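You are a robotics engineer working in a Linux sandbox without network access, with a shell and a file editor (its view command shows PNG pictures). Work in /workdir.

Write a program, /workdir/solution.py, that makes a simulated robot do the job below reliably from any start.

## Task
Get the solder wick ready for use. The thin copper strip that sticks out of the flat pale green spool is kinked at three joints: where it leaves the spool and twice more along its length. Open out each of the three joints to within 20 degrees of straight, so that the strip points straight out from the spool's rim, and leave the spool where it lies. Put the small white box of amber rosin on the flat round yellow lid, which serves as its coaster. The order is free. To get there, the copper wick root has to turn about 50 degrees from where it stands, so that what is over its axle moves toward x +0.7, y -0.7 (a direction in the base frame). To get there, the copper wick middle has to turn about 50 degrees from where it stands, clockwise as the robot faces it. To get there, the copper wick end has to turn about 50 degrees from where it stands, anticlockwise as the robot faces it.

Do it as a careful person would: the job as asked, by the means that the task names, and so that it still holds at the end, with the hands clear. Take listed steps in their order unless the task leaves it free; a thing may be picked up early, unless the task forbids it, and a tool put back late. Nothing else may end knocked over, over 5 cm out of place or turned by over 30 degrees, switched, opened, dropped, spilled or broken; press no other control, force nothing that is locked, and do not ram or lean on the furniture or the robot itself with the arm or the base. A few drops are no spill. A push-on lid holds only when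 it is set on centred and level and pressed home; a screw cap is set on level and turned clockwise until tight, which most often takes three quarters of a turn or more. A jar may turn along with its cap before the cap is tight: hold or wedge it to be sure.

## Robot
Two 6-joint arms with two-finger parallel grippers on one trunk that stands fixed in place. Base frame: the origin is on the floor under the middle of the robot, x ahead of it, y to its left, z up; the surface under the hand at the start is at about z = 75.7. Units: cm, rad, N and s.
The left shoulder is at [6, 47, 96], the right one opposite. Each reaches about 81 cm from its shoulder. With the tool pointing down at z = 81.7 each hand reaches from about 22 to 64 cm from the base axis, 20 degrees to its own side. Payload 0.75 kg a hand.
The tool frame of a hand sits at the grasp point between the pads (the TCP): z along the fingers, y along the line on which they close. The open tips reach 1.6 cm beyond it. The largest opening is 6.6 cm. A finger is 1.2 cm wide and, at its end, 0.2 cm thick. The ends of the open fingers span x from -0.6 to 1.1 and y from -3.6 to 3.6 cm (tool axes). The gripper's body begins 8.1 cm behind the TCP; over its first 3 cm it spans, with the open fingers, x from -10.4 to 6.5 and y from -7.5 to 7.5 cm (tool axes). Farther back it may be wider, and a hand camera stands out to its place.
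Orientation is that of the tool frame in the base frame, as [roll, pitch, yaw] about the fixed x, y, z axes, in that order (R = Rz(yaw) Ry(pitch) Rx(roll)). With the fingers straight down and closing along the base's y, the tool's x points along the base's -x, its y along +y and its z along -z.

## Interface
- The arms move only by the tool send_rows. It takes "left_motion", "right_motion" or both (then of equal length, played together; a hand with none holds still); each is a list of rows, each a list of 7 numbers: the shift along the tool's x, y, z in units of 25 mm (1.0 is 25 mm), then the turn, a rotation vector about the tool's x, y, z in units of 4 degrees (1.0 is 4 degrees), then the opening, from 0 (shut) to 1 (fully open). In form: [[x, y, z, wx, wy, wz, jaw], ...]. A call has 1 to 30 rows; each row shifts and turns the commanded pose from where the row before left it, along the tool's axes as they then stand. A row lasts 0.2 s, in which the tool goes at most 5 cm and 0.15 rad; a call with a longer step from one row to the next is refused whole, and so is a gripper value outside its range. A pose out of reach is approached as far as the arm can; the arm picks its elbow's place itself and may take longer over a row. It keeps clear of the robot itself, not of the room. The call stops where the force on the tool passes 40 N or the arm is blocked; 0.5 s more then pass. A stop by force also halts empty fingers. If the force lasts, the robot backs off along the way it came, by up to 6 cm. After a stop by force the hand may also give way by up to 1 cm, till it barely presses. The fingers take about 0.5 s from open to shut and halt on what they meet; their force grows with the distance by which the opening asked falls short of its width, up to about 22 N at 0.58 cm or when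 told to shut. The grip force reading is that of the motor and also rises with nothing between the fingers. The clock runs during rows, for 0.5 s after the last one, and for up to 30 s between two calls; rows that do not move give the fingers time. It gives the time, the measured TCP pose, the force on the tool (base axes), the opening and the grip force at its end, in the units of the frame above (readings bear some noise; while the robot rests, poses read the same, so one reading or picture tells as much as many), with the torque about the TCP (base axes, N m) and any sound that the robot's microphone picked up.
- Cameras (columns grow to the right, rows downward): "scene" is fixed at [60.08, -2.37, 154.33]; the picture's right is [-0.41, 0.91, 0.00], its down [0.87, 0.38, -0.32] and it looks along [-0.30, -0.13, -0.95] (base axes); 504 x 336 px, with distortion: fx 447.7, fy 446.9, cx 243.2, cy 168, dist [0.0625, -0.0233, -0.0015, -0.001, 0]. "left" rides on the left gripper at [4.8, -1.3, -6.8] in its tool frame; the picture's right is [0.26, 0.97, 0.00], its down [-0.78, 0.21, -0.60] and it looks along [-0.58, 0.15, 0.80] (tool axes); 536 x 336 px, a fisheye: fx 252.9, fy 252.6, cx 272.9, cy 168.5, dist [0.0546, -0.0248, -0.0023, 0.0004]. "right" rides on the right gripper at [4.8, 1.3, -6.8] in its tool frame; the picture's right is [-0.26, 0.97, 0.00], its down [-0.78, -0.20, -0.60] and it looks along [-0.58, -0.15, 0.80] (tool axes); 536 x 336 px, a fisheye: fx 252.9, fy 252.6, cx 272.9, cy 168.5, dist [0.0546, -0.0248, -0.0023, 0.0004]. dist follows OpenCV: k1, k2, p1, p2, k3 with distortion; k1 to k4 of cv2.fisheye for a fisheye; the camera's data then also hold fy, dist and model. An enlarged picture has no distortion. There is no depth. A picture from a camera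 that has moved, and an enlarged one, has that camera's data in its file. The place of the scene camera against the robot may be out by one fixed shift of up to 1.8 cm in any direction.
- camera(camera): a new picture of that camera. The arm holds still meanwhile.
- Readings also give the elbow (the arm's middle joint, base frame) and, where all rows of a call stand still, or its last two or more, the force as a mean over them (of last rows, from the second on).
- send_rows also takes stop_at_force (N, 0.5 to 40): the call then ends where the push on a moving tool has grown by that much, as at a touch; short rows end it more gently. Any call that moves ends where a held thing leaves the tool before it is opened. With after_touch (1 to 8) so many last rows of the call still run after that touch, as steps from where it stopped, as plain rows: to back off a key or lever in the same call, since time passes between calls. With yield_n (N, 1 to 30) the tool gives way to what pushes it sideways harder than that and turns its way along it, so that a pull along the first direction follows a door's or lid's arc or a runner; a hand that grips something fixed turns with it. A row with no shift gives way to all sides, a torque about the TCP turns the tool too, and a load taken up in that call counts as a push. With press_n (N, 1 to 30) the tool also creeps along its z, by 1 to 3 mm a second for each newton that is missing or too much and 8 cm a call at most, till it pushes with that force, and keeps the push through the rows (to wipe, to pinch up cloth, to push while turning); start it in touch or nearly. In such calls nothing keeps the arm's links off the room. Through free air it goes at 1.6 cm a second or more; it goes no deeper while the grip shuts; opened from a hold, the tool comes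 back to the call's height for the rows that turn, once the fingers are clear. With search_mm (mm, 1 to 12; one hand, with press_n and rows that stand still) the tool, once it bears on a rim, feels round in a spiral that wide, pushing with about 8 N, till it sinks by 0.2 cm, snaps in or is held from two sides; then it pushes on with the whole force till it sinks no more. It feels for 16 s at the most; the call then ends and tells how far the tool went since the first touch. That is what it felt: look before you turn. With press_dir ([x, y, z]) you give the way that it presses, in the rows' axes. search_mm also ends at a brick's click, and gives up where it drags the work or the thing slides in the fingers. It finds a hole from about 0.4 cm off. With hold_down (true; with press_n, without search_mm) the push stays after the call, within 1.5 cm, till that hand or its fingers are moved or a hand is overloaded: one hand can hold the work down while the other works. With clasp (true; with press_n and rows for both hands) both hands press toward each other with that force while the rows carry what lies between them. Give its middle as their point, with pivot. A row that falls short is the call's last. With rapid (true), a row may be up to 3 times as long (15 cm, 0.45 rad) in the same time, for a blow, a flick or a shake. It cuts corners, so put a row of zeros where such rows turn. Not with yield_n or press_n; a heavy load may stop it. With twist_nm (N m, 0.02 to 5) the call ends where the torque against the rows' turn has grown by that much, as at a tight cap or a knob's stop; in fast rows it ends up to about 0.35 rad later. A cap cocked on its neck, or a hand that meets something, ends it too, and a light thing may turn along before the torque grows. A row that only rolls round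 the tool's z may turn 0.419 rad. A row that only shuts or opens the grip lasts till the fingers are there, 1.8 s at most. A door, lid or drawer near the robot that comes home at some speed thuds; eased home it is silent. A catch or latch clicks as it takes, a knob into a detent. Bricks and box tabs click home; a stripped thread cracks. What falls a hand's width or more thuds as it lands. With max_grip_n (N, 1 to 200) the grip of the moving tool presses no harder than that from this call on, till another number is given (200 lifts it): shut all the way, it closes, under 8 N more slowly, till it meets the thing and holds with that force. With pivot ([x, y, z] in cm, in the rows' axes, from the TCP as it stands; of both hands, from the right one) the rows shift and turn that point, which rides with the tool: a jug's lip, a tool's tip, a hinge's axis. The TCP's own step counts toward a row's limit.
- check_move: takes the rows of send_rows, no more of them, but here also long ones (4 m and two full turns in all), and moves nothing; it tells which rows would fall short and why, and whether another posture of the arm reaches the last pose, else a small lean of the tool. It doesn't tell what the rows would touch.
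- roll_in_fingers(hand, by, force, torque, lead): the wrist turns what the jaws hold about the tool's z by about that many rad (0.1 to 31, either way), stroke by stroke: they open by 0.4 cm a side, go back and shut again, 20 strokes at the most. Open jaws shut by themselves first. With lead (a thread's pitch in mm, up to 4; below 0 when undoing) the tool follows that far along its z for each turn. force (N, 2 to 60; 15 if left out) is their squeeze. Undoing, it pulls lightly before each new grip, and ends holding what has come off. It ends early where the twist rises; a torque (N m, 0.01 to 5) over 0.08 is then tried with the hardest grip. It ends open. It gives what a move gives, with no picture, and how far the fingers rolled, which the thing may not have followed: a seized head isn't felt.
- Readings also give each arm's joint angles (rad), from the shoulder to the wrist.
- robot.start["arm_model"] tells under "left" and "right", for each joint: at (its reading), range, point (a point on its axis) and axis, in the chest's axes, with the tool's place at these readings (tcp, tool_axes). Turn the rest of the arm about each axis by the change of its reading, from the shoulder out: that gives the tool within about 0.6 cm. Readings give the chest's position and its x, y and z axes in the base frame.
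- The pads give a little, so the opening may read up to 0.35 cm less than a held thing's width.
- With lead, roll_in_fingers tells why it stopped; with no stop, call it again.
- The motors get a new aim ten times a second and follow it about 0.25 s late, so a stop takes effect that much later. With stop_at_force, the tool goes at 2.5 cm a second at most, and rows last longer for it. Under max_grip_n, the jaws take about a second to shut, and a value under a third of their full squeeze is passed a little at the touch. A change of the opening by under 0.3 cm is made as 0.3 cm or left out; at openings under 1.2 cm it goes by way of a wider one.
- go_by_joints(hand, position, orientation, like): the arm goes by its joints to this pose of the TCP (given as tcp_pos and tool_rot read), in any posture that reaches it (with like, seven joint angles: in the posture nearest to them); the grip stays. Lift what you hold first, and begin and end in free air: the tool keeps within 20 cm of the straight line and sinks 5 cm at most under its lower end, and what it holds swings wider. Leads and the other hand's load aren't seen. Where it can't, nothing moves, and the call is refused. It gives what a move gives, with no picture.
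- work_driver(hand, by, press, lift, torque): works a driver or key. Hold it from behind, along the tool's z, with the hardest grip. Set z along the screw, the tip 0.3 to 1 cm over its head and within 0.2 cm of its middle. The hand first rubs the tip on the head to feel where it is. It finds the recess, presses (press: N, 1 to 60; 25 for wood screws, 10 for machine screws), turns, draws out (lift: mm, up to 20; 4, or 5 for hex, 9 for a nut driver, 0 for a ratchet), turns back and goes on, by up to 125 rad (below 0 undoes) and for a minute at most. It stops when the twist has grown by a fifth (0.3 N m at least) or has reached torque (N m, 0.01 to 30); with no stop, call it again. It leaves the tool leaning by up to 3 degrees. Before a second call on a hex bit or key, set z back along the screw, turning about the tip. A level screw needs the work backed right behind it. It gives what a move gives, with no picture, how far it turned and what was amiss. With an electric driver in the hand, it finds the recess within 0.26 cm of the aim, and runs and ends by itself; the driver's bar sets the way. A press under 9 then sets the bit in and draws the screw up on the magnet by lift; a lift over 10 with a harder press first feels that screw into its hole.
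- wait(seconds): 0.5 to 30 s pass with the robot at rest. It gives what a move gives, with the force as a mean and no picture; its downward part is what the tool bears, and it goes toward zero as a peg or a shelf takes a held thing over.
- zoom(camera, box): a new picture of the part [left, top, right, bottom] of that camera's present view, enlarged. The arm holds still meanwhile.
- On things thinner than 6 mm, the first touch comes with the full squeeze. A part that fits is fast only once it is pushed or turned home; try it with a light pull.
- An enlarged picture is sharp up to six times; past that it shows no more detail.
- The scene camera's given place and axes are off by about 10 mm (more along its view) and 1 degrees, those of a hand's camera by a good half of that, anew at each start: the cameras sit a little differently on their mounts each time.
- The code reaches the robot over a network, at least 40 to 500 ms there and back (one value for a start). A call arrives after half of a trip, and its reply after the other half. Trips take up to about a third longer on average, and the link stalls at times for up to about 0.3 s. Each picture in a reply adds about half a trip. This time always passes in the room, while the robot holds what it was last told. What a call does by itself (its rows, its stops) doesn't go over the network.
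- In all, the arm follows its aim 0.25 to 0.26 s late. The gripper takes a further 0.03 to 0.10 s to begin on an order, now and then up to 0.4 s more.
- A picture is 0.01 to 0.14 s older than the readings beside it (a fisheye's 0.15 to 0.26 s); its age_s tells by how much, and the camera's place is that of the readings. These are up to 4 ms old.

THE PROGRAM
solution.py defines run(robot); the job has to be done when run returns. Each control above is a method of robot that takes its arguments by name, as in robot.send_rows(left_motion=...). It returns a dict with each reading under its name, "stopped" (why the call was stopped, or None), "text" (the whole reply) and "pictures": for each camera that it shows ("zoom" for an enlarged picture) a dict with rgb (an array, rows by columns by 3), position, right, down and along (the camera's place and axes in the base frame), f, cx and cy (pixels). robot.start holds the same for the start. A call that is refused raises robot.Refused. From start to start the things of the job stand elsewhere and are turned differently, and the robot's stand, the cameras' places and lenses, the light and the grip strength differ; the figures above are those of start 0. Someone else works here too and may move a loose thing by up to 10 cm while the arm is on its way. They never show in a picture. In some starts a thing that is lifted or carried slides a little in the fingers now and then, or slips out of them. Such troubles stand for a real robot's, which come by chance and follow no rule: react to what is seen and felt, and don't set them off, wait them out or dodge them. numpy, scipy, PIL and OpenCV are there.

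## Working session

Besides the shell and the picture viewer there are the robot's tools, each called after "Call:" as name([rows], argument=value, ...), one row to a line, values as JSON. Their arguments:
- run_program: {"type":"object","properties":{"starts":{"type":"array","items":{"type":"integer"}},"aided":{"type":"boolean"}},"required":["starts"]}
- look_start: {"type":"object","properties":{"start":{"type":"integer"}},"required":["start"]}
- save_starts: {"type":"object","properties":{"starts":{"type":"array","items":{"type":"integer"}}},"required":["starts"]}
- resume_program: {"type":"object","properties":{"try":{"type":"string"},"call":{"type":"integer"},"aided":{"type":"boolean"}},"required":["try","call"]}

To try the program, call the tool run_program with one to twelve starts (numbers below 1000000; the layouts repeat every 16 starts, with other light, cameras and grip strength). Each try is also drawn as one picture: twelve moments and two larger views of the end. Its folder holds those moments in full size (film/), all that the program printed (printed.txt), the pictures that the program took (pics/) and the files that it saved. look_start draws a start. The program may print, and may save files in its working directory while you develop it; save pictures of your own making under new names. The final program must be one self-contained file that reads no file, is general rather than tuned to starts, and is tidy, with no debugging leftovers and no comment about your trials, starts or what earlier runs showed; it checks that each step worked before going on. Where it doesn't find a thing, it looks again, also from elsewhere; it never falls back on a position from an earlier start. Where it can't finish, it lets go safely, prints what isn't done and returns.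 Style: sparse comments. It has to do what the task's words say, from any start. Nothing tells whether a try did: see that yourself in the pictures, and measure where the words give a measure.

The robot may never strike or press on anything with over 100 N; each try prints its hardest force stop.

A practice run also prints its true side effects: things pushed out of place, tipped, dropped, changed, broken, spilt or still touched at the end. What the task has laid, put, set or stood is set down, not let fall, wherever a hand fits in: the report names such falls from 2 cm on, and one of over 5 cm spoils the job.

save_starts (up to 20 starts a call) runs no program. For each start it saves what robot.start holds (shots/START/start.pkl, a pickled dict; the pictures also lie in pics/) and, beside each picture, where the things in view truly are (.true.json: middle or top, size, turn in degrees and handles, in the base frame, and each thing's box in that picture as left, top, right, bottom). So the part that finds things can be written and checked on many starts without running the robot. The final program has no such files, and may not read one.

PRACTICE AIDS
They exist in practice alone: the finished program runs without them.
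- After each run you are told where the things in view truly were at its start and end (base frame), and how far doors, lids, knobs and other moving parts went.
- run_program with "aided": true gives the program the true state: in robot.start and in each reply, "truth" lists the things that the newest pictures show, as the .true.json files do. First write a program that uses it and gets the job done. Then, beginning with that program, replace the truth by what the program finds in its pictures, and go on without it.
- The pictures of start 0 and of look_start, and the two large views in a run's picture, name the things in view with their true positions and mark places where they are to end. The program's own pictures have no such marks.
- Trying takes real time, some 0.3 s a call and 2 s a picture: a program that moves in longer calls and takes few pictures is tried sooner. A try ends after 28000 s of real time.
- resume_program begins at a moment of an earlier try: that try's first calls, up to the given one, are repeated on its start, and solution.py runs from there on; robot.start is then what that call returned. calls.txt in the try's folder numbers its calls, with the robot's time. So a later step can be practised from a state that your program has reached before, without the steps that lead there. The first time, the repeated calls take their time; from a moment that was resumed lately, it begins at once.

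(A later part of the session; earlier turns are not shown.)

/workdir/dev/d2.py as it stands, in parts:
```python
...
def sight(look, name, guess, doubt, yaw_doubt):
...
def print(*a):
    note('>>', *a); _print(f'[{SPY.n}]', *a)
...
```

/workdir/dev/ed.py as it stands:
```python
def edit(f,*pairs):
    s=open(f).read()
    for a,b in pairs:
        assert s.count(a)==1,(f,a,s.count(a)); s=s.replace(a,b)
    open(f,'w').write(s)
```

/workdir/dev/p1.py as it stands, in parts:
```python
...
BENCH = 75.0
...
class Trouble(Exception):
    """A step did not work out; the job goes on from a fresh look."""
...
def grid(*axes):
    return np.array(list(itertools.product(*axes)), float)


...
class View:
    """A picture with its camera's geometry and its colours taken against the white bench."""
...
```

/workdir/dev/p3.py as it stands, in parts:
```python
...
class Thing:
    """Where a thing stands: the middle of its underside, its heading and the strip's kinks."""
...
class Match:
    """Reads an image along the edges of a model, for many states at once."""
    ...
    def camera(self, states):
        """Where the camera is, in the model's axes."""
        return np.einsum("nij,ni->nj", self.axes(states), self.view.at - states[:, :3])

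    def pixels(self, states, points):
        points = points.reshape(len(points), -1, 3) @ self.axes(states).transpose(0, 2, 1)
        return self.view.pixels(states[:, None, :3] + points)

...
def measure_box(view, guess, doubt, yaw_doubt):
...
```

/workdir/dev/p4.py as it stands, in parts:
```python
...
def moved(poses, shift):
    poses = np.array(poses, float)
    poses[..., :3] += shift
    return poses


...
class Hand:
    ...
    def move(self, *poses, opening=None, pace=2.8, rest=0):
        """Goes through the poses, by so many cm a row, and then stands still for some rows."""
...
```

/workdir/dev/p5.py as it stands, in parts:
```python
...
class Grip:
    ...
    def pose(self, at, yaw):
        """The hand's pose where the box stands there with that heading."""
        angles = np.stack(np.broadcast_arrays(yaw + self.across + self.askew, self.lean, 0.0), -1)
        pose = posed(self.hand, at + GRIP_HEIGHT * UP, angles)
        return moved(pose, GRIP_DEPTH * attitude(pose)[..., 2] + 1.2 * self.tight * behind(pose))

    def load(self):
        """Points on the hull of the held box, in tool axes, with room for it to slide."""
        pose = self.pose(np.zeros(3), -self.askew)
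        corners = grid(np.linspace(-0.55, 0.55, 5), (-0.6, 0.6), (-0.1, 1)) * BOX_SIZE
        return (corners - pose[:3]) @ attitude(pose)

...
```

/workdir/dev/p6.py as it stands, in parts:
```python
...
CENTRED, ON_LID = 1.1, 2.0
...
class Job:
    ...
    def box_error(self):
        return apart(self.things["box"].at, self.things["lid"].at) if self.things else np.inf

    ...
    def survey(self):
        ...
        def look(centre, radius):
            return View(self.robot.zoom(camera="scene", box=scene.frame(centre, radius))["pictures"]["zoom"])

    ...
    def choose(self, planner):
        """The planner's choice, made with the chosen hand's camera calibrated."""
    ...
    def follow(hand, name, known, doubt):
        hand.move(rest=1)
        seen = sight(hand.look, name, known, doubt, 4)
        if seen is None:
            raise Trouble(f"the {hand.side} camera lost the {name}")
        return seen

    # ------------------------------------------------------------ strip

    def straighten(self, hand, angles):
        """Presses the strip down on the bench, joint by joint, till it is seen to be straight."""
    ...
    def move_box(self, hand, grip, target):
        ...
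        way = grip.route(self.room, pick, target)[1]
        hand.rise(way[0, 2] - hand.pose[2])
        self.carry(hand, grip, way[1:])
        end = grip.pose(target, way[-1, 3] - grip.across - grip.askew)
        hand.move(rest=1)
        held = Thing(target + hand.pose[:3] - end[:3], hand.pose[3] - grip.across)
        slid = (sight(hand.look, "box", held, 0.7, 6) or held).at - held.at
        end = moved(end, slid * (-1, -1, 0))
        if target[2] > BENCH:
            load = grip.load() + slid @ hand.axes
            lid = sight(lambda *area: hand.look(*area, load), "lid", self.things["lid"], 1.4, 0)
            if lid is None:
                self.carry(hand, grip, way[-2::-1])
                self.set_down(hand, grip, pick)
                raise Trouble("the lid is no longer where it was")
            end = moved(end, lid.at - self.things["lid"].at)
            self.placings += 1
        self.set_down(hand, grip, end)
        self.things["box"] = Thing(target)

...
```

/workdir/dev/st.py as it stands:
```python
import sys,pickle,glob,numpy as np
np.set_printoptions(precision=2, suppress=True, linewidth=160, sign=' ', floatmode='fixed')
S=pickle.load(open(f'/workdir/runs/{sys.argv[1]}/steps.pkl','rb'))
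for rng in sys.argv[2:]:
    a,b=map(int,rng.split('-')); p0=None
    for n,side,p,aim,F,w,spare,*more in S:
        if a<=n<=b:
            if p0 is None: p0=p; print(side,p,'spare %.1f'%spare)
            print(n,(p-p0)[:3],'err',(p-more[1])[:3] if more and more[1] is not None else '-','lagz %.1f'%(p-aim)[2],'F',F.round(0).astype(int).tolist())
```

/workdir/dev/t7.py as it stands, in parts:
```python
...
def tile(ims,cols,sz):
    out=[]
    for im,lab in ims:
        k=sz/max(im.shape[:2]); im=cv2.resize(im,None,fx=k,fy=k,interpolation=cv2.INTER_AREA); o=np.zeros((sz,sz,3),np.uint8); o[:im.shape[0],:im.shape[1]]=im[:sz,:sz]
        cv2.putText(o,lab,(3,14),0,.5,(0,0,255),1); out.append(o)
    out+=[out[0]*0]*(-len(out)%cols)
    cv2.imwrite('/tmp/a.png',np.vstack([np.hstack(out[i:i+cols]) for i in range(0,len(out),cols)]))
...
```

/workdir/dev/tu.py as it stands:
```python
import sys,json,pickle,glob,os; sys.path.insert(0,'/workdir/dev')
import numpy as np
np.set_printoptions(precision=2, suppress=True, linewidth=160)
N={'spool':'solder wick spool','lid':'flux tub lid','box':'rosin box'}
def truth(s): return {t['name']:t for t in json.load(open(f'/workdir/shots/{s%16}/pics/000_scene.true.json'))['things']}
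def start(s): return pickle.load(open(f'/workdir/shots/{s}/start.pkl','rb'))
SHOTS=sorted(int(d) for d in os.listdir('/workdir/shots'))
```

Call:
run_program(starts=[144,145,146,147,148,149])

```text
start 144: the program ran to its end; ended at 168 s after 113 calls; force stops 0; side effects: none; picture: runs/027_start144/film.png
truly, at the start (base frame, cm): rosin box middle [59.2, -17.9, 76.1], turned 27.0 degrees; flux tub lid middle [54.0, -0.6, 75.4], turned -90.0 degrees; microscope head middle [36.2, -50.0, 104.8], slid to -0.0 (shut -2.0, open 2.0); zoom knob middle [32.2, -52.3, 99.7], turned to 0.0 degrees (shut 0.0, open 270.0); flux paste tub middle [42.0, -37.5, 77.8], turned 105.0 degrees; dust blower middle [36.8, -44.7, 78.8]; solder wick spool middle [42.0, -11.0, 75.4], turned -90.0 degrees; microscope cord middle [58.3, -41.9, 85.1]; battery cell pack middle [53.0, -39.3, 78.2], turned -90.0 degrees; heat tape roll middle [51.9, -39.5, 77.0], turned -90.0 degrees; grey chip middle [39.6, -54.2, 76.1], turned -94.0 degrees; motors drawer middle [68.3, -1.0, 86.1], slid to 0.0 (shut 0.0, open 9.5); speakers drawer middle [68.3, 5.7, 86.1], slid to 0.0 (shut 0.0, open 9.5); green chip middle [40.8, -55.6, 76.1], turned -94.0 degrees; ports drawer middle [68.3, -7.7, 86.1], slid to 0.0 (shut 0.0, open 9.5); solder paste jar middle [36.6, -58.0, 77.5], turned 10.0 degrees
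truly, at the end (base frame, cm): rosin box middle [54.3, -0.4, 77.0], turned 36.0 degrees; flux tub lid middle [54.1, -0.6, 75.4], turned -90.0 degrees; solder wick spool middle [41.6, -11.1, 75.4], turned -91.0 degrees; microscope head middle [36.2, -50.0, 104.8], slid to -0.0 (shut -2.0, open 2.0); dust blower middle [36.8, -44.7, 78.8]; flux paste tub middle [42.0, -37.5, 77.8], turned 105.0 degrees
truly, parts that move: microscope head slides from -20 (shut) to 20 (open) mm: -0 at the start, -0 to -0 on the way, -0 at the end; zoom knob turns from 0 (shut) to 270 (open) degrees: 0 at the start, 0 to 0 on the way, 0 at the end; motors drawer slides from 0 (shut) to 95 (open) mm: 0 at the start, 0 to 0 on the way, 0 at the end; speakers drawer slides from 0 (shut) to 95 (open) mm: 0 at the start, 0 to 0 on the way, 0 at the end; ports drawer slides from 0 (shut) to 95 (open) mm: 0 at the start, 0 to 0 on the way, 0 at the end; copper wick root turns from -60 (shut) to 60 (open) degrees: 49.9 at the start, -10 to 49.9 on the way, -9.8 at the end; copper wick middle turns from -60 (shut) to 60 (open) degrees: -50 at the start, -51.2 to 10.2 on the way, 9.8 at the end; copper wick end turns from -60 (shut) to 60 (open) degrees: 50 at the start, 2.4 to 50 on the way, 2.4 at the end
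[113] The strip is straight and the box stands on the lid.

start 145: the program ran to its end; ended at 204 s after 153 calls; force stops 0; side effects: none; picture: runs/027_start145/film.png
truly, at the start (base frame, cm): rosin box middle [55.8, -6.5, 76.1], turned 11.0 degrees; flux tub lid middle [55.5, 0.0, 75.4], turned -90.0 degrees; ring light switch middle [47.9, -41.2, 102.3], turned to 44.0 degrees (shut 0.0, open 44.0); microscope head middle [41.2, -45.0, 104.8], slid to -0.0 (shut -2.0, open 2.0); flux paste tub middle [45.8, -32.8, 77.8], turned -25.0 degrees; zoom knob middle [37.2, -47.3, 99.7], turned to 0.0 degrees (shut 0.0, open 270.0); dust blower middle [41.8, -39.7, 78.8]; solder wick spool middle [47.0, -6.0, 75.4], turned -90.0 degrees; ring light thumbscrew middle [38.8, -49.3, 97.1], turned to -0.0 degrees (shut 0.0, open 360.0); battery cell pack middle [58.0, -34.4, 78.2], turned -90.0 degrees; heat tape roll middle [56.9, -34.5, 77.0], turned -90.0 degrees; microscope cord middle [63.3, -36.9, 85.1]; focus knob middle [51.1, -52.6, 96.5], turned to -0.2 degrees (shut -300.0, open 300.0); speakers drawer middle [69.8, 6.3, 86.1], slid to 0.0 (shut 0.0, open 9.5); grey chip middle [44.6, -49.2, 76.1], turned -94.0 degrees; cameras drawer middle [69.8, 13.0, 86.1], slid to 0.0 (shut 0.0, open 9.5)
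truly, at the end (base frame, cm): rosin box middle [55.4, 0.0, 77.0], turned 39.0 degrees; flux tub lid middle [55.5, 0.0, 75.4], turned -90.0 degrees; zoom knob middle [37.2, -47.3, 99.7], turned to 0.0 degrees (shut 0.0, open 270.0); microscope head middle [41.2, -45.0, 104.8], slid to -0.0 (shut -2.0, open 2.0); ring light thumbscrew middle [38.8, -49.3, 97.1], turned to -0.0 degrees (shut 0.0, open 360.0); dust blower middle [41.8, -39.7, 78.8]; flux paste tub middle [45.8, -32.8, 77.8], turned -25.0 degrees; solder wick spool middle [46.8, -6.0, 75.4], turned -91.0 degrees
truly, parts that move: ring light switch turns from 0 (shut) to 44 (open) degrees: 44 at the start, 44 to 44 on the way, 44 at the end; microscope head slides from -20 (shut) to 20 (open) mm: -0 at the start, -0 to -0 on the way, -0 at the end; zoom knob turns from 0 (shut) to 270 (open) degrees: 0 at the start, 0 to 0 on the way, 0 at the end; ring light thumbscrew turns from 0 (shut) to 360 (open) degrees: -0 at the start, -0 to -0 on the way, -0 at the end; focus knob turns from -300 (shut) to 300 (open) degrees: -0.2 at the start, -0.2 to -0.2 on the way, -0.2 at the end; speakers drawer slides from 0 (shut) to 95 (open) mm: 0 at the start, 0 to 0 on the way, 0 at the end; cameras drawer slides from 0 (shut) to 95 (open) mm: 0 at the start, 0 to 0 on the way, 0 at the end; ports drawer slides from 0 (shut) to 95 (open) mm: 0 at the start, 0 to 0 on the way, 0 at the end
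[153] The strip is straight and the box stands on the lid.

start 146: the program ran to its end; ended at 202 s after 156 calls; force stops 0; side effects: none; picture: runs/027_start146/film.png
truly, at the start (base frame, cm): rosin box middle [60.0, 5.8, 76.1], turned -143.0 degrees; flux tub lid middle [59.0, 14.4, 75.4], turned -90.0 degrees; microscope head middle [41.2, -35.0, 104.8], slid to -0.0 (shut -2.0, open 2.0); solder wick spool middle [47.0, 4.0, 75.4], turned -90.0 degrees; zoom knob middle [37.2, -37.3, 99.7], turned to 0.0 degrees (shut 0.0, open 270.0); flux paste tub middle [44.6, -20.2, 77.8], turned -153.0 degrees; dust blower middle [41.8, -29.6, 78.8]; battery cell pack middle [58.0, -24.3, 78.2], turned -90.0 degrees; heat tape roll middle [56.9, -24.5, 77.0], turned -90.0 degrees; focus knob middle [51.1, -42.6, 96.5], turned to -0.2 degrees (shut -300.0, open 300.0); speakers drawer middle [73.3, 20.8, 86.1], slid to 0.0 (shut 0.0, open 9.5); microscope cord middle [63.3, -26.9, 85.1]; motors drawer middle [73.3, 14.1, 86.1], slid to 0.0 (shut 0.0, open 9.5); cameras drawer middle [73.3, 27.5, 86.1], slid to 0.0 (shut 0.0, open 9.5); shields drawer middle [73.3, 20.8, 81.4], slid to 0.0 (shut 0.0, open 9.5); trays drawer middle [73.3, 14.1, 81.4], slid to 0.0 (shut 0.0, open 9.5)
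truly, at the end (base frame, cm): rosin box middle [59.3, 14.3, 77.0], turned -149.0 degrees; flux tub lid middle [59.1, 14.3, 75.4], turned -90.0 degrees; microscope head middle [41.2, -35.0, 104.8], slid to -0.0 (shut -2.0, open 2.0); dust blower middle [41.8, -29.6, 78.8]; flux paste tub middle [44.6, -20.2, 77.8], turned -153.0 degrees; soldering iron middle [32.1, -49.5, 76.4], turned 180.0 degrees; solder paste jar middle [41.6, -43.0, 77.5], turned 10.0 degrees; solder wick spool middle [46.6, 4.2, 75.4], turned -90.0 degrees; grey chip middle [44.6, -39.2, 76.1], turned -94.0 degrees
truly, parts that move: microscope head slides from -20 (shut) to 20 (open) mm: -0 at the start, -0 to -0 on the way, -0 at the end; zoom knob turns from 0 (shut) to 270 (open) degrees: 0 at the start, 0 to 0 on the way, 0 at the end; focus knob turns from -300 (shut) to 300 (open) degrees: -0.2 at the start, -0.2 to -0.2 on the way, -0.2 at the end; speakers drawer slides from 0 (shut) to 95 (open) mm: 0 at the start, 0 to 0 on the way, 0 at the end; motors drawer slides from 0 (shut) to 95 (open) mm: 0 at the start, 0 to 0 on the way, 0 at the end; cameras drawer slides from 0 (shut) to 95 (open) mm: 0 at the start, 0 to 0 on the way, 0 at the end; shields drawer slides from 0 (shut) to 95 (open) mm: 0 at the start, 0 to 0 on the way, 0 at the end; trays drawer slides from 0 (shut) to 95 (open) mm: 0 at the start, 0 to 0 on the way, 0 at the end
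[156] The strip is straight and the box stands on the lid.

start 147: the program ran to its end; ended at 337 s after 221 calls; force stops 0; side effects: none; picture: runs/027_start147/film.png
truly, at the start (base frame, cm): copper wick root middle [48.5, -3.3, 75.9], turned to 49.9 degrees (shut -60.0, open 60.0); copper wick end middle [50.3, -5.2, 77.2], turned to 50.0 degrees (shut -60.0, open 60.0); rosin box middle [40.9, -5.8, 76.1], turned -147.0 degrees; flux tub lid middle [54.1, 5.0, 75.4], turned -90.0 degrees; microscope head middle [41.2, -40.0, 104.8], slid to -0.0 (shut -2.0, open 2.0); zoom knob middle [37.2, -42.3, 99.7], turned to 0.0 degrees (shut 0.0, open 270.0); flux paste tub middle [45.4, -25.1, 77.8], turned -159.0 degrees; solder wick spool middle [47.0, -1.0, 75.4], turned -90.0 degrees; ring light thumbscrew middle [38.8, -44.3, 97.1], turned to -0.0 degrees (shut 0.0, open 360.0); dust blower middle [41.8, -34.7, 78.8]; speakers drawer middle [68.4, 11.3, 86.1], slid to 0.0 (shut 0.0, open 9.5); cameras drawer middle [68.4, 18.0, 86.1], slid to 0.0 (shut 0.0, open 9.5); motors drawer middle [68.4, 4.6, 86.1], slid to 0.0 (shut 0.0, open 9.5); shields drawer middle [68.4, 11.3, 81.4], slid to 0.0 (shut 0.0, open 9.5); battery cell pack middle [58.0, -29.4, 78.2], turned -90.0 degrees; chips drawer middle [68.4, 18.0, 81.4], slid to 0.0 (shut 0.0, open 9.5)
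truly, at the end (base frame, cm): copper wick root middle [48.8, -3.3, 75.2], turned to -4.3 degrees (shut -60.0, open 60.0); copper wick end middle [51.1, -5.7, 75.1], turned to 8.1 degrees (shut -60.0, open 60.0); rosin box middle [54.9, 5.0, 77.0], turned -135.0 degrees; flux tub lid middle [54.9, 4.9, 75.4], turned -90.0 degrees; zoom knob middle [37.2, -42.3, 99.7], turned to 0.0 degrees (shut 0.0, open 270.0); microscope head middle [41.2, -40.0, 104.8], slid to -0.0 (shut -2.0, open 2.0); ring light thumbscrew middle [38.8, -44.3, 97.1], turned to -0.0 degrees (shut 0.0, open 360.0); dust blower middle [41.8, -34.7, 78.8]; flux paste tub middle [45.4, -25.1, 77.8], turned -159.0 degrees; ring light switch middle [47.9, -36.2, 102.3], turned to 44.0 degrees (shut 0.0, open 44.0)
truly, parts that move: copper wick root turns from -60 (shut) to 60 (open) degrees: 49.9 at the start, -7.5 to 49.9 on the way, -4.3 at the end; copper wick end turns from -60 (shut) to 60 (open) degrees: 50 at the start, 8.1 to 50 on the way, 8.1 at the end; microscope head slides from -20 (shut) to 20 (open) mm: -0 at the start, -0 to -0 on the way, -0 at the end; zoom knob turns from 0 (shut) to 270 (open) degrees: 0 at the start, 0 to 0 on the way, 0 at the end; ring light thumbscrew turns from 0 (shut) to 360 (open) degrees: -0 at the start, -0 to -0 on the way, -0 at the end; speakers drawer slides from 0 (shut) to 95 (open) mm: 0 at the start, 0 to 0 on the way, 0 at the end; cameras drawer slides from 0 (shut) to 95 (open) mm: 0 at the start, 0 to 0 on the way, 0 at the end; motors drawer slides from 0 (shut) to 95 (open) mm: 0 at the start, 0 to 0 on the way, 0 at the end
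[221] The strip is straight and the box stands on the lid.

start 148: the program ran to its end; ended at 264 s after 158 calls; force stops 0; side effects: none; picture: runs/027_start148/film.png
truly, at the start (base frame, cm): copper wick root middle [38.5, -13.3, 75.9], turned to 49.9 degrees (shut -60.0, open 60.0); copper wick middle middle [39.4, -14.2, 76.5], turned to -50.0 degrees (shut -60.0, open 60.0); copper wick end middle [40.3, -15.2, 77.2], turned to 50.0 degrees (shut -60.0, open 60.0); rosin box middle [47.1, -16.3, 76.1], turned -48.0 degrees; flux tub lid middle [53.3, -5.0, 75.4], turned -90.0 degrees; ring light switch middle [37.9, -46.2, 102.3], turned to 44.0 degrees (shut 0.0, open 44.0); microscope head middle [31.2, -50.0, 104.8], slid to 0.05 (shut -2.0, open 2.0); microscope cord middle [53.3, -41.9, 85.1]; battery cell pack middle [48.0, -39.3, 78.2], turned -90.0 degrees; flux paste tub middle [36.1, -37.2, 77.8], turned 71.0 degrees; heat tape roll middle [46.9, -39.5, 77.0], turned -90.0 degrees; solder wick spool middle [37.0, -11.0, 75.4], turned -90.0 degrees; dust blower middle [31.8, -44.7, 78.8]; grey chip middle [34.6, -54.2, 76.1], turned -94.0 degrees; green chip middle [35.8, -55.6, 76.1], turned -94.0 degrees; speakers drawer middle [67.6, 1.3, 86.1], slid to 0.0 (shut 0.0, open 9.5)
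truly, at the end (base frame, cm): copper wick root middle [38.3, -14.0, 75.2], turned to -9.2 degrees (shut -60.0, open 60.0); copper wick middle middle [39.4, -15.1, 75.0], turned to 8.8 degrees (shut -60.0, open 60.0); copper wick end middle [40.4, -16.4, 75.0], turned to 0.4 degrees (shut -60.0, open 60.0); rosin box middle [53.6, -4.8, 77.0], turned 4.0 degrees; flux tub lid middle [53.6, -4.9, 75.4], turned -90.0 degrees; solder wick spool middle [36.6, -11.5, 75.4], turned -91.0 degrees; flux paste tub middle [36.1, -37.2, 77.8], turned 71.0 degrees; microscope head middle [31.2, -50.0, 104.8], slid to 0.05 (shut -2.0, open 2.0); dust blower middle [31.8, -44.7, 78.8]; heat tape roll middle [46.9, -39.5, 77.0], turned -90.0 degrees
truly, parts that move: copper wick root turns from -60 (shut) to 60 (open) degrees: 49.9 at the start, -10.3 to 49.9 on the way, -9.2 at the end; copper wick middle turns from -60 (shut) to 60 (open) degrees: -50 at the start, -53.6 to 12.1 on the way, 8.8 at the end; copper wick end turns from -60 (shut) to 60 (open) degrees: 50 at the start, 0.4 to 50 on the way, 0.4 at the end; ring light switch turns from 0 (shut) to 44 (open) degrees: 44 at the start, 44 to 44 on the way, 44 at the end; microscope head slides from -20 (shut) to 20 (open) mm: 0.5 at the start, 0.5 to 0.5 on the way, 0.5 at the end; speakers drawer slides from 0 (shut) to 95 (open) mm: 0 at the start, 0 to 0 on the way, 0 at the end; motors drawer slides from 0 (shut) to 95 (open) mm: 0 at the start, 0 to 0 on the way, 0 at the end; ports drawer slides from 0 (shut) to 95 (open) mm: 0 at the start, 0 to 0 on the way, 0 at the end
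[158] The strip is straight and the box stands on the lid.

start 149: the program ran to its end; ended at 191 s after 156 calls; force stops 0; side effects: none; picture: runs/027_start149/film.png
truly, at the start (base frame, cm): rosin box middle [57.7, -20.1, 76.1], turned 74.0 degrees; flux tub lid middle [56.0, -5.0, 75.4], turned -90.0 degrees; ring light switch middle [48.0, -46.1, 102.3], turned to 44.0 degrees (shut 0.0, open 44.0); microscope head middle [41.2, -50.0, 104.8], slid to -0.0 (shut -2.0, open 2.0); zoom knob middle [37.2, -52.3, 99.7], turned to 0.0 degrees (shut 0.0, open 270.0); flux paste tub middle [46.9, -36.4, 77.8], turned 164.0 degrees; dust blower middle [41.8, -44.6, 78.8]; microscope cord middle [63.3, -41.9, 85.1]; battery cell pack middle [58.0, -39.3, 78.2], turned -90.0 degrees; heat tape roll middle [56.9, -39.5, 77.0], turned -90.0 degrees; solder wick spool middle [47.0, -11.0, 75.4], turned -90.0 degrees; grey chip middle [44.6, -54.2, 76.1], turned -94.0 degrees; green chip middle [45.8, -55.6, 76.1], turned -94.0 degrees; solder paste jar middle [41.6, -58.0, 77.5], turned 10.0 degrees; paste jar lid middle [48.5, -58.1, 76.4], turned -90.0 degrees; ports drawer middle [70.3, -12.1, 86.1], slid to 0.0 (shut 0.0, open 9.5)
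truly, at the end (base frame, cm): rosin box middle [56.3, -4.9, 77.0], turned 103.0 degrees; flux tub lid middle [56.2, -4.7, 75.4], turned -90.0 degrees; zoom knob middle [37.2, -52.3, 99.7], turned to 0.0 degrees (shut 0.0, open 270.0); solder wick spool middle [46.5, -11.8, 75.4], turned -93.0 degrees; microscope head middle [41.2, -50.0, 104.8], slid to -0.0 (shut -2.0, open 2.0); dust blower middle [41.8, -44.6, 78.8]; flux paste tub middle [46.9, -36.4, 77.8], turned 164.0 degrees; ring light thumbscrew middle [38.8, -54.3, 97.1], turned to -0.0 degrees (shut 0.0, open 360.0)
truly, parts that move: ring light switch turns from 0 (shut) to 44 (open) degrees: 44 at the start, 44 to 44 on the way, 44 at the end; microscope head slides from -20 (shut) to 20 (open) mm: -0 at the start, -0 to -0 on the way, -0 at the end; zoom knob turns from 0 (shut) to 270 (open) degrees: 0 at the start, 0 to 0 on the way, 0 at the end; ports drawer slides from 0 (shut) to 95 (open) mm: 0 at the start, 0 to 0 on the way, 0 at the end; copper wick root turns from -60 (shut) to 60 (open) degrees: 49.9 at the start, -11 to 49.9 on the way, -9.4 at the end; copper wick middle turns from -60 (shut) to 60 (open) degrees: -50 at the start, -52.2 to 11.7 on the way, 9.1 at the end; copper wick end turns from -60 (shut) to 60 (open) degrees: 50 at the start, 0.1 to 50 on the way, 0.1 at the end; motors drawer slides from 0 (shut) to 95 (open) mm: 0 at the start, 0 to 0 on the way, 0 at the end
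[156] The strip is straight and the box stands on the lid.
```

```bash
cd /workdir/dev; python3 rs.py 027; cut -c1-150 ../runs/027_start147/trace.txt; cat > d3.py <<'E'

_run2 = run
def run(robot):
    print_ = _print
    print_(sorted(robot.start.keys()))
    st = robot.start
    st.setdefault('pictures', {})
    for side in ('left', 'right'):
        if side not in st['pictures']: st['pictures'][side] = robot.camera(camera=side)['pictures'][side]
    if 'arm_model' not in st: st['arm_model'] = pickle.load(open('/workdir/shots/0/start.pkl', 'rb'))['arm_model']
    _run2(robot)
E
./mk.sh p1.py p2.py p3.py p4.py p5.py p6.py d2.py d3.py
```

```text
027_start144 spool 0.5/-1 lid 0.0 off 0.3 kinks [-10.  10.  -0.] looks 2 touch 2 align [2.1 1.4 1.3] F 28 spare 5.49 NONE 1
027_start145 spool 0.2/0 lid 0.0 off 0.1 kinks [-9.  8.  1.] looks 4 touch 4 align [1.1 0.6 0.2] F 31 spare 3.81 NONE 1
027_start146 spool 0.5/-1 lid 0.1 off 0.1 kinks [-9.  7.  2.] looks 4 touch 4 align [1.8 0.2 0.4] F 30 spare 5.34 NONE 1
027_start147 spool 0.1/2 lid 0.9 off 0.1 kinks [-7.  3.  3.] looks 6 touch 5 align [2.9 0.1 3.2 0.8 0.2] F 39 spare 4.48 NONE 1
027_start148 spool 0.6/-1 lid 0.3 off 0.1 kinks [-10.  10.  -0.] looks 4 touch 4 align [2.1 0.7 0.5] F 27 spare 5.27 NONE 1
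027_start149 spool 0.9/-3 lid 0.3 off 0.2 kinks [-10.  10.   0.] looks 4 touch 4 align [4.2 1.2 0.6] F 28 spare 5.45 NONE 1
  4 sight 0 spool scene [49.72 -0.97 75.  ] -46
  5 sight 1 lid scene [57.03  5.17 75.  ] 0
  6 sight 2 box scene [43.48 -5.78 75.  ] -148
 13 sight 3 spool hand [-2.85  0.37  0.51] 1 0.94 [ 52. -55.  56.] 
 13 align right [-2.85  0.37  0.51] [-2.85  0.37  0.51]
 14 choose 1.46 right [ 90.  15. -18.]
 16 sight 4 spool hand [ 0.13 -0.05 -0.02] 2 0.77 [ 51. -53.  56.] 
 16 align right [ 0.13 -0.05 -0.02] [-2.71  0.32  0.49]
 20 sight 5 spool hand [ 0.07 -0.   -0.05] 1 0.95 [ 53. -55.  55.] 
 25 glide [-0.08  0.03 -0.03]
 36 touch_down [ 0.01 -0.05 -0.2 ] lag -1.97 F [-4.1, -4.3, -7.0] w 0.00
 42 sight 6 spool hand [ 0.1  -0.05  0.02] 0 0.94 [ 23. -57.  56.] 
 48 glide [ 0.06 -0.06 -0.03]
 57 touch_down [-0.08  0.14 -0.32] lag 0.81 F [-1.1, -2.3, 7.4] w 0.00
 63 sight 7 spool hand [-0.04  0.09 -0.01] 2 0.76 [-10.  10.  51.] 
 66 sight 8 spool hand [-0.01  0.09  0.02] 2 0.92 [-8.  6. 53.] 
 72 glide [-0.03 -0.22 -0.16]
 83 touch_down [-0.1   0.13 -0.38] lag 0.88 F [-8.5, -9.0, 7.7] w 0.00
 89 sight 9 spool hand [-0.03 -0.   -0.06] 1 0.71 [-8.  5.  3.] 
 92 sight 10 spool hand [ 0.   -0.01 -0.02] 1 0.95 [-7.  3.  3.] 
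 95 sight 11 spool scene [49.75 -0.92 75.  ] -44
 96 sight 12 lid scene [57.03  5.17 75.  ] 0
 97 sight 13 box scene [43.49 -5.77 75.  ] -148
104 sight 14 spool hand [-3.13 -0.54  0.13] -1 0.70 [-7.  3.  4.] 
104 align left [-3.13 -0.54  0.13] [-3.13 -0.54  0.13]
105 choose 1.98 left 4.80 90.00 0.00  33 [57.03  5.17 75.9 ]
107 sight 15 box hand [0.75 0.26 0.36] 0
107 align left [0.75 0.26 0.36] [-2.37 -0.28  0.49]
112 sight 16 box hand [ 0.07 -0.09  0.01] 1
115 sight 17 box hand [-0.03 -0.02  0.  ] 0
121 glide [0.03 0.04 0.08]
122 grasp 4.77 [0.02 0.   0.08]
138 sight 18 box hand [ 1.49 -1.7  -0.63] 3
139 sight 19 lid hand [-0.18 -0.1   0.09] 0
154 touch_down [ 0.17 -0.16 -0.  ] lag 0.93 F [7.1, -3.7, 4.2] w 4.77
165 sight 20 spool scene [49.76 -0.93 75.  ] -44
166 sight 21 lid scene [57.46  4.86 75.  ] 0
167 sight 22 box scene [55.63  6.56 75.9 ] -144
167 choose 3.20 left 4.80 90.00 0.00  33 [57.46  4.86 75.9 ]
169 sight 23 box hand [-0.17  0.15 -0.06] 1
169 align left [-0.17  0.15 -0.06] [-2.54 -0.13  0.43]
174 sight 24 box hand [ 0.   -0.03  0.07] 0
177 sight 25 box hand [-0.   -0.03  0.02] 1
183 glide [-0.03  0.04  0.03]
184 grasp 4.77 [ 0.08 -0.    0.04]
194 sight 26 box hand NONE
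195 sight 27 lid hand [0.04 0.18 0.12] 0
208 touch_down [ 0.24 -0.06  0.01] lag 0.95 F [-1.0, -0.8, 4.9] w 4.77
219 sight 28 spool scene [49.75 -0.93 75.  ] -44
220 sight 29 lid scene [57.88  5.08 75.  ] 0
221 sight 30 box scene [57.81  5.01 75.9 ] -135
221 >> The strip is straight and the box stands on the lid.
221 max force 35 [-23.9 -26.8  15.4] spare 4.48
1268 /workdir/solution.py
```

Call:
resume_program(try="024_start144", call=130)

```text
start 144: the program ran to its end; ended at 328 s after 94 calls; force stops 0; side effects: none; picture: runs/028_start144/film.png
truly, at the start (base frame, cm): rosin box middle [59.2, -17.9, 76.1], turned 27.0 degrees; flux tub lid middle [54.0, -0.6, 75.4], turned -90.0 degrees; microscope head middle [36.2, -50.0, 104.8], slid to -0.0 (shut -2.0, open 2.0); zoom knob middle [32.2, -52.3, 99.7], turned to 0.0 degrees (shut 0.0, open 270.0); flux paste tub middle [42.0, -37.5, 77.8], turned 105.0 degrees; dust blower middle [36.8, -44.7, 78.8]; solder wick spool middle [42.0, -11.0, 75.4], turned -90.0 degrees; microscope cord middle [58.3, -41.9, 85.1]; battery cell pack middle [53.0, -39.3, 78.2], turned -90.0 degrees; heat tape roll middle [51.9, -39.5, 77.0], turned -90.0 degrees; grey chip middle [39.6, -54.2, 76.1], turned -94.0 degrees; motors drawer middle [68.3, -1.0, 86.1], slid to 0.0 (shut 0.0, open 9.5); speakers drawer middle [68.3, 5.7, 86.1], slid to 0.0 (shut 0.0, open 9.5); green chip middle [40.8, -55.6, 76.1], turned -94.0 degrees; ports drawer middle [68.3, -7.7, 86.1], slid to 0.0 (shut 0.0, open 9.5); solder paste jar middle [36.6, -58.0, 77.5], turned 10.0 degrees
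truly, at the end (base frame, cm): rosin box middle [54.0, -0.6, 77.0], turned 26.0 degrees; flux tub lid middle [54.1, -0.5, 75.4], turned -90.0 degrees; solder wick spool middle [42.0, -11.1, 75.4], turned -88.0 degrees; microscope head middle [36.2, -50.0, 104.8], slid to -0.0 (shut -2.0, open 2.0); dust blower middle [36.8, -44.7, 78.8]; flux paste tub middle [42.0, -37.5, 77.8], turned 105.0 degrees; ring light switch middle [42.9, -46.2, 102.3], turned to 44.0 degrees (shut 0.0, open 44.0)
truly, parts that move: microscope head slides from -20 (shut) to 20 (open) mm: -0 at the start, -0 to -0 on the way, -0 at the end; zoom knob turns from 0 (shut) to 270 (open) degrees: 0 at the start, 0 to 0 on the way, 0 at the end; motors drawer slides from 0 (shut) to 95 (open) mm: 0 at the start, 0 to 0 on the way, 0 at the end; speakers drawer slides from 0 (shut) to 95 (open) mm: 0 at the start, 0 to 0 on the way, 0 at the end; ports drawer slides from 0 (shut) to 95 (open) mm: 0 at the start, 0 to 0 on the way, 0 at the end; keys drawer slides from 0 (shut) to 95 (open) mm: 0 at the start, 0 to 0 on the way, 0 at the end; trays drawer slides from 0 (shut) to 95 (open) mm: 0 at the start, 0 to 0 on the way, 0 at the end; suckers drawer slides from 0 (shut) to 95 (open) mm: 0 at the start, 0 to 0 on the way, 0 at the end
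['arm_model', 'chest axes', 'chest position', 'clock', 'left_contact_force', 'left_elbow', 'left_grip_width', 'left_gripper_force', 'left_joint angles', 'left_tcp_pos', 'left_tool_rot', 'left_torque', 'pictures', 'right_contact_force', 'right_elbow', 'right_grip_width', 'right_gripper_force', 'right_joint angles', 'right_tcp_pos', 'right_tool_rot', 'right_torque', 'stopped', 'taken', 'text']
[92] The strip is straight and the box stands on the lid.
```

```bash
cd /workdir/dev; cat > t26.py <<'E'
from t7 import *
rows=[]
for d in sorted(glob.glob('/workdir/runs/02[2-9]_start*')+glob.glob('/workdir/runs/0[3-9]*_start*')):
    try: L=pickle.load(open(d+'/log.pkl','rb'))
    except: continue
    for i,l in enumerate(L):
        if l['name']=='box' and l['pivot'] is not None and l['doubt']==0.7: rows.append((d.split('/')[-1],i,l))
if __name__=='__main__':
    ims=[]
    for r,i,l in rows:
        res=l['result'] and (l['result']['at']-l['guess']['at']).round(1)
        print(r,i,res)
    for r,i,l in rows[-18:]:
        v=View(l['pic']); v.at=l['at']; v.pivot=l['pivot']; v.hidden=np.unpackbits(l['hidden'])[:v.hidden.size].reshape(v.hidden.shape)
        g=Thing(**l['guess']); st={}; old=Match.fit
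        def fit(self,*a): st['s']=old(self,*a); st['score']=a[0](st['s'],0.06); return st['s']
        Match.fit=fit; measure_box(v,g,0.7,6); Match.fit=old
        im=v.rgb[:,:,::-1].copy(); im[v.hidden>0]=im[v.hidden>0]//2+np.uint8([60,0,0]); m=Match(v,v.colour,g)
        E=np.array([[a,b] for a in grid((-2.4,2.4),(-1,1),(0,2.2)) for b in grid((-2.4,2.4),(-1,1),(0,2.2)) if (a!=b).sum()==1])
        for s,c in ((np.array([*g.at,g.yaw,0,0]),(0,200,0)),(st['s'][0],(255,0,255))):
            for a,b in m.pixels(s[None],E[None])[0].reshape(-1,2,2): cv2.line(im,tuple((a*16).astype(int)),tuple((b*16).astype(int)),c,1,cv2.LINE_AA,4)
        ims.append((im,f"{r[9:]} {i} {st['score'][0]:.2f} {l['result'] is not None}"))
    tile(ims,6,280)
E
python3 t26.py | paste - - -
```

```text
024_start134 15 None	024_start135 16 None	024_start136 15 None
024_start141 17 None	024_start143 15 None	024_start144 30 None
027_start144 13 None	027_start145 15 None	027_start146 15 None
027_start147 18 [ 1.5 -1.7 -0.6]	027_start147 26 None	027_start148 15 None
027_start149 15 None	028_start144 12 None	
```

View /tmp/a.png

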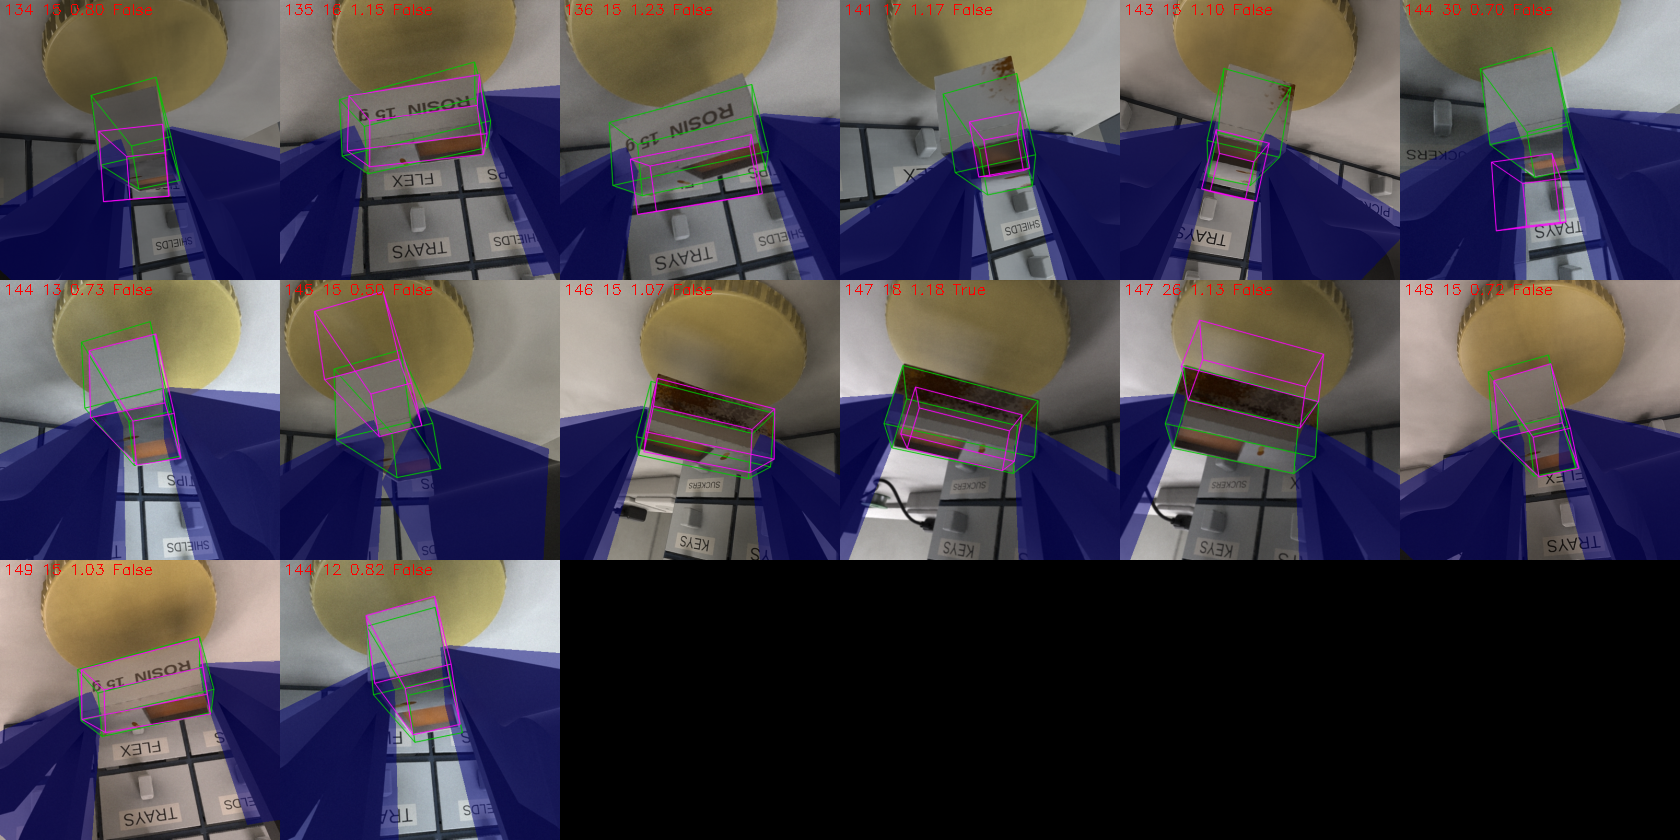

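```bash
cd /workdir/dev; python3 - <<'E'
from ed import edit
edit('p6.py',
('''        hand.move(rest=1)
        held = Thing(target + hand.pose[:3] - end[:3], hand.pose[3] - grip.across)
        slid = (sight(hand.look, "box", held, 0.7, 6) or held).at - held.at
        end = moved(end, slid * (-1, -1, 0))
        if target[2] > BENCH:
            load = grip.load() + slid @ hand.axes
            lid = sight(lambda *area: hand.look(*area, load), "lid", self.things["lid"], 1.4, 0)
''','''        if target[2] > BENCH:
            hand.move(rest=1)
            lid = sight(lambda *area: hand.look(*area, grip.load()), "lid", self.things["lid"], 1.4, 0)
'''))
E
python3 st.py 027_start147 20-38 138-160
```

```text
right [ 49.12  -3.94  80.15  44.32  15.01 -17.91] spare 4.3
21 [ 0.00  0.00  0.00] err [-0.22  0.16  0.10] lagz 0.4 F [-14, -18, 3]
22 [ 0.42 -0.04 -1.03] err [-0.11  0.18 -0.12] lagz 0.3 F [-16, -19, 3]
23 [ 0.79 -0.28 -1.69] err [-0.05 -0.01  0.02] lagz 0.8 F [2, 4, 5]
24 [ 0.78 -0.26 -2.23] err [-0.04  0.02 -0.03] lagz 0.8 F [1, 3, 5]
25 [ 0.76 -0.25 -2.74] err [-0.08  0.03 -0.03] lagz 0.7 F [3, 4, 5]
26 [ 0.77 -0.26 -2.93] err [-0.07  0.06  0.06] lagz 0.8 F [4, 6, 5]
27 [ 0.74 -0.37 -3.28] err [-0.16  0.00 -0.10] lagz 0.7 F [1, 2, 5]
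28 [ 1.03 -0.23 -3.33] err [ 0.02  0.25  0.20] lagz 0.4 F [-16, -18, 4]
29 [ 1.06 -0.47 -3.86] err [ 0.05  0.02 -0.28] lagz -2.0 F [19, 23, -7]
30 [ 1.01 -0.67 -4.15] err [-0.17 -0.02 -0.04] lagz 0.6 F [-3, -2, 5]
31 [ 1.22 -0.46 -4.27] err [-0.05  0.28  0.13] lagz 0.2 F [-17, -20, 5]
32 [ 1.18 -0.76 -4.69] err [-0.09 -0.02 -0.17] lagz -2.0 F [18, 24, -7]
33 [ 1.17 -0.83 -4.71] err [-0.10 -0.09  0.23] lagz 0.8 F [-13, -15, 7]
34 [ 1.18 -0.83 -4.72] err [-0.09 -0.09  0.24] lagz 1.0 F [-16, -17, 11]
35 [ 1.20 -0.81 -4.73] err [-0.07 -0.07  0.24] lagz 1.3 F [-24, -27, 15]
36 [ 1.28 -0.79 -4.62] err - lagz -2.0 F [-4, -4, -7]
37 [ 1.24 -0.98 -4.47] err [-0.05 -0.19 -0.60] lagz -2.6 F [-3, -3, -9]
38 [ 1.36 -0.70 -2.69] err [ 0.08  0.10  0.43] lagz -2.6 F [-1, -2, -9]
left [ 54.17   5.29  79.11 -52.69  33.23  -0.38] spare 8.3
140 [ 0.00  0.00  0.00] err [ 0.11 -0.01 -0.22] lagz -2.0 F [20, -15, -7]
141 [-0.86  0.75  0.29] err [ 0.09 -0.16  0.07] lagz -1.9 F [18, -15, -7]
142 [-0.96  1.07 -0.25] err [-0.08  0.30 -0.29] lagz 0.5 F [-16, 12, 3]
143 [-0.98  0.58 -0.28] err [-0.08 -0.23  0.22] lagz 0.2 F [-13, 11, 5]
144 [-0.94  0.67 -0.36] err [-0.04 -0.14  0.17] lagz 0.9 F [3, -3, 4]
145 [-0.98  0.71 -0.63] err [-0.08 -0.11 -0.02] lagz 0.9 F [2, -3, 5]
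146 [-0.98  0.73 -0.85] err [-0.07 -0.11  0.03] lagz 0.9 F [2, -2, 5]
147 [-0.98  0.72 -1.02] err [-0.06 -0.14  0.08] lagz 1.0 F [5, -4, 5]
148 [-1.00  0.79 -1.31] err [-0.07 -0.08 -0.04] lagz 0.9 F [4, -4, 4]
149 [-1.03  0.80 -1.56] err [-0.09 -0.09  0.00] lagz 0.9 F [4, -5, 5]
150 [-1.04  0.81 -1.77] err [-0.09 -0.09  0.04] lagz 0.9 F [-1, 0, 4]
151 [-1.00  0.80 -1.76] err [-0.05 -0.11  0.25] lagz 1.2 F [3, -2, 7]
152 [-0.83  0.79 -1.76] err [ 0.13 -0.12  0.26] lagz 1.0 F [-14, 10, 8]
153 [-0.79  0.75 -1.77] err [ 0.16 -0.16  0.24] lagz 1.3 F [-13, 10, 9]
154 [-0.78  0.75 -1.77] err - lagz 0.9 F [7, -4, 4]
155 [-0.78  0.74 -1.76] err - lagz 0.9 F [0, -1, 1]
156 [-1.17  1.09 -2.11] err [-0.39  0.35 -1.10] lagz -1.6 F [17, -13, -9]
157 [-0.94  0.88 -0.47] err [-0.16  0.15 -0.21] lagz -2.4 F [-4, 2, -10]
158 [-1.33  1.47  0.71] err [ 0.10 -0.06  0.08] lagz -1.8 F [17, -15, -6]
159 [-1.68  2.02  1.75] err [ 0.24 -0.14  0.02] lagz -1.7 F [18, -13, -6]
160 [-1.58  1.98  2.73] err [ 0.10 -0.05  0.23] lagz -2.0 F [7, -6, -7]
```

```bash
cd /workdir; grep -l "left the tool\|slipped" runs/*/trace.txt; grep -h -B3 -A8 "left the tool\|slipped" runs/0[12]*/trace.txt | cut -c1-220 | head -40; grep -h ">>" runs/02[0-8]*/trace.txt | cut -c5-110 | sort | uniq -c | sort -rn
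```

```text
runs/016_start103/trace.txt
102 sight 13 box hand [-0.01  0.02 -0.08] 0
107 glide [0.04 0.06 0.07]
108 grasp 4.78 [ 0.03 -0.02 -0.03]
115 STOP stopped in row 4 (right hand): the held thing left the tool; the commanded pose is now the measured one
115 >> Looking again: the right hand fell short: stopped in row 4 (right hand): the held thing left the tool; the commanded pose is now the measured one
123 sight 14 spool scene [42.62 -6.26 75.  ] -47
124 sight 15 lid scene [50.88 -0.96 75.  ] 0
125 sight 16 box scene [ 53.42 -21.16  75.  ] 36
125 choose 6.95 right 4.80 278 33 [50.88 -0.96 75.9 ]
128 sight 17 box hand [-0.04 -0.15 -0.07] -1
128 align right [-0.04 -0.15 -0.07] [-0.22  0.52  0.19]
133 sight 18 box hand [ 0.16  0.08 -0.04] 0
136 sight 19 box hand [ 0.09  0.01 -0.05] 0
     37 >> The strip is straight and the box stands on the lid.
     14 >> Looking again: the right hand fell short: stopped in row 27 (right hand): the arm was blocked (upper ar
     14 >> Looking again: the box is no longer where it was
      5 >> Looking again: the right camera lost the box
      3 >> Looking again: the right hand fell short: stopped in row 2 (right hand): the force on the tool passed i
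      3 >> Looking again: the fingers did not close on the box
      2 >> Not done: straighten the strip, put the box on the lid
      1 >> skew 40.00 lean 30 widths [1.94, 1.94, 1.94] box [ 46.24 -15.36  74.85] -49.72
      1 >> skew 16.00 lean 30 widths [5.1, 5.1, 5.1] box [ 43.63 -20.18  75.02] -113.96
      1 >> skew -40.00 lean -12 widths [1.94, 1.94, 1.94] box [ 43.64 -19.26  75.1 ] -72.43
      1 >> Looking again: the strip is still kinked by 61 degrees
      1 >> Looking again: the right hand fell short: stopped in row 3 (right hand): the arm was blocked (upper arm
      1 >> Looking again: the right hand fell short: stopped in row 24 (right hand): the arm was blocked (upper ar
      1 >> Looking again: the left camera lost the box
```

```bash
cd /workdir/dev; cat > d4.py <<'E'

FAULT = {'n': 0, 'k': 0}
def work(self):
    self.survey()
    box_done = self.box_error() < (CENTRED if self.placings < 2 else ON_LID)
    if not box_done:
        self.move_box(*self.choose(plan_box)[1:]); return False
    if self.straight_at is None:
        self.straighten(*self.choose(plan_press)[1:]); return False
    return True
Job.work = work
_carry = Job.carry
def carry(hand, grip, way):
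    if len(way) == 3 and FAULT['n'] < 2:
        FAULT['n'] += 1
        a = hand.pose; b = way[-1]; part = (0.3, 0.55)[FAULT['n'] - 1]
        _carry(hand, grip, [way[0], way[0] + part * (way[1] - way[0])])
        if FAULT['n'] == 1: raise Trouble('injected abort')
        hand.move(opening=min(grip.width + 1.0, 6.6), rest=2); hand.move(opening=0, rest=3)
    _carry(hand, grip, way)
Job.carry = staticmethod(carry)
_run3 = run
def run(robot):
    FAULT['n'] = 0; _run3(robot)
E
./mk.sh p1.py p2.py p3.py p4.py p5.py p6.py d2.py d4.py
```

```text
1277 /workdir/solution.py
```

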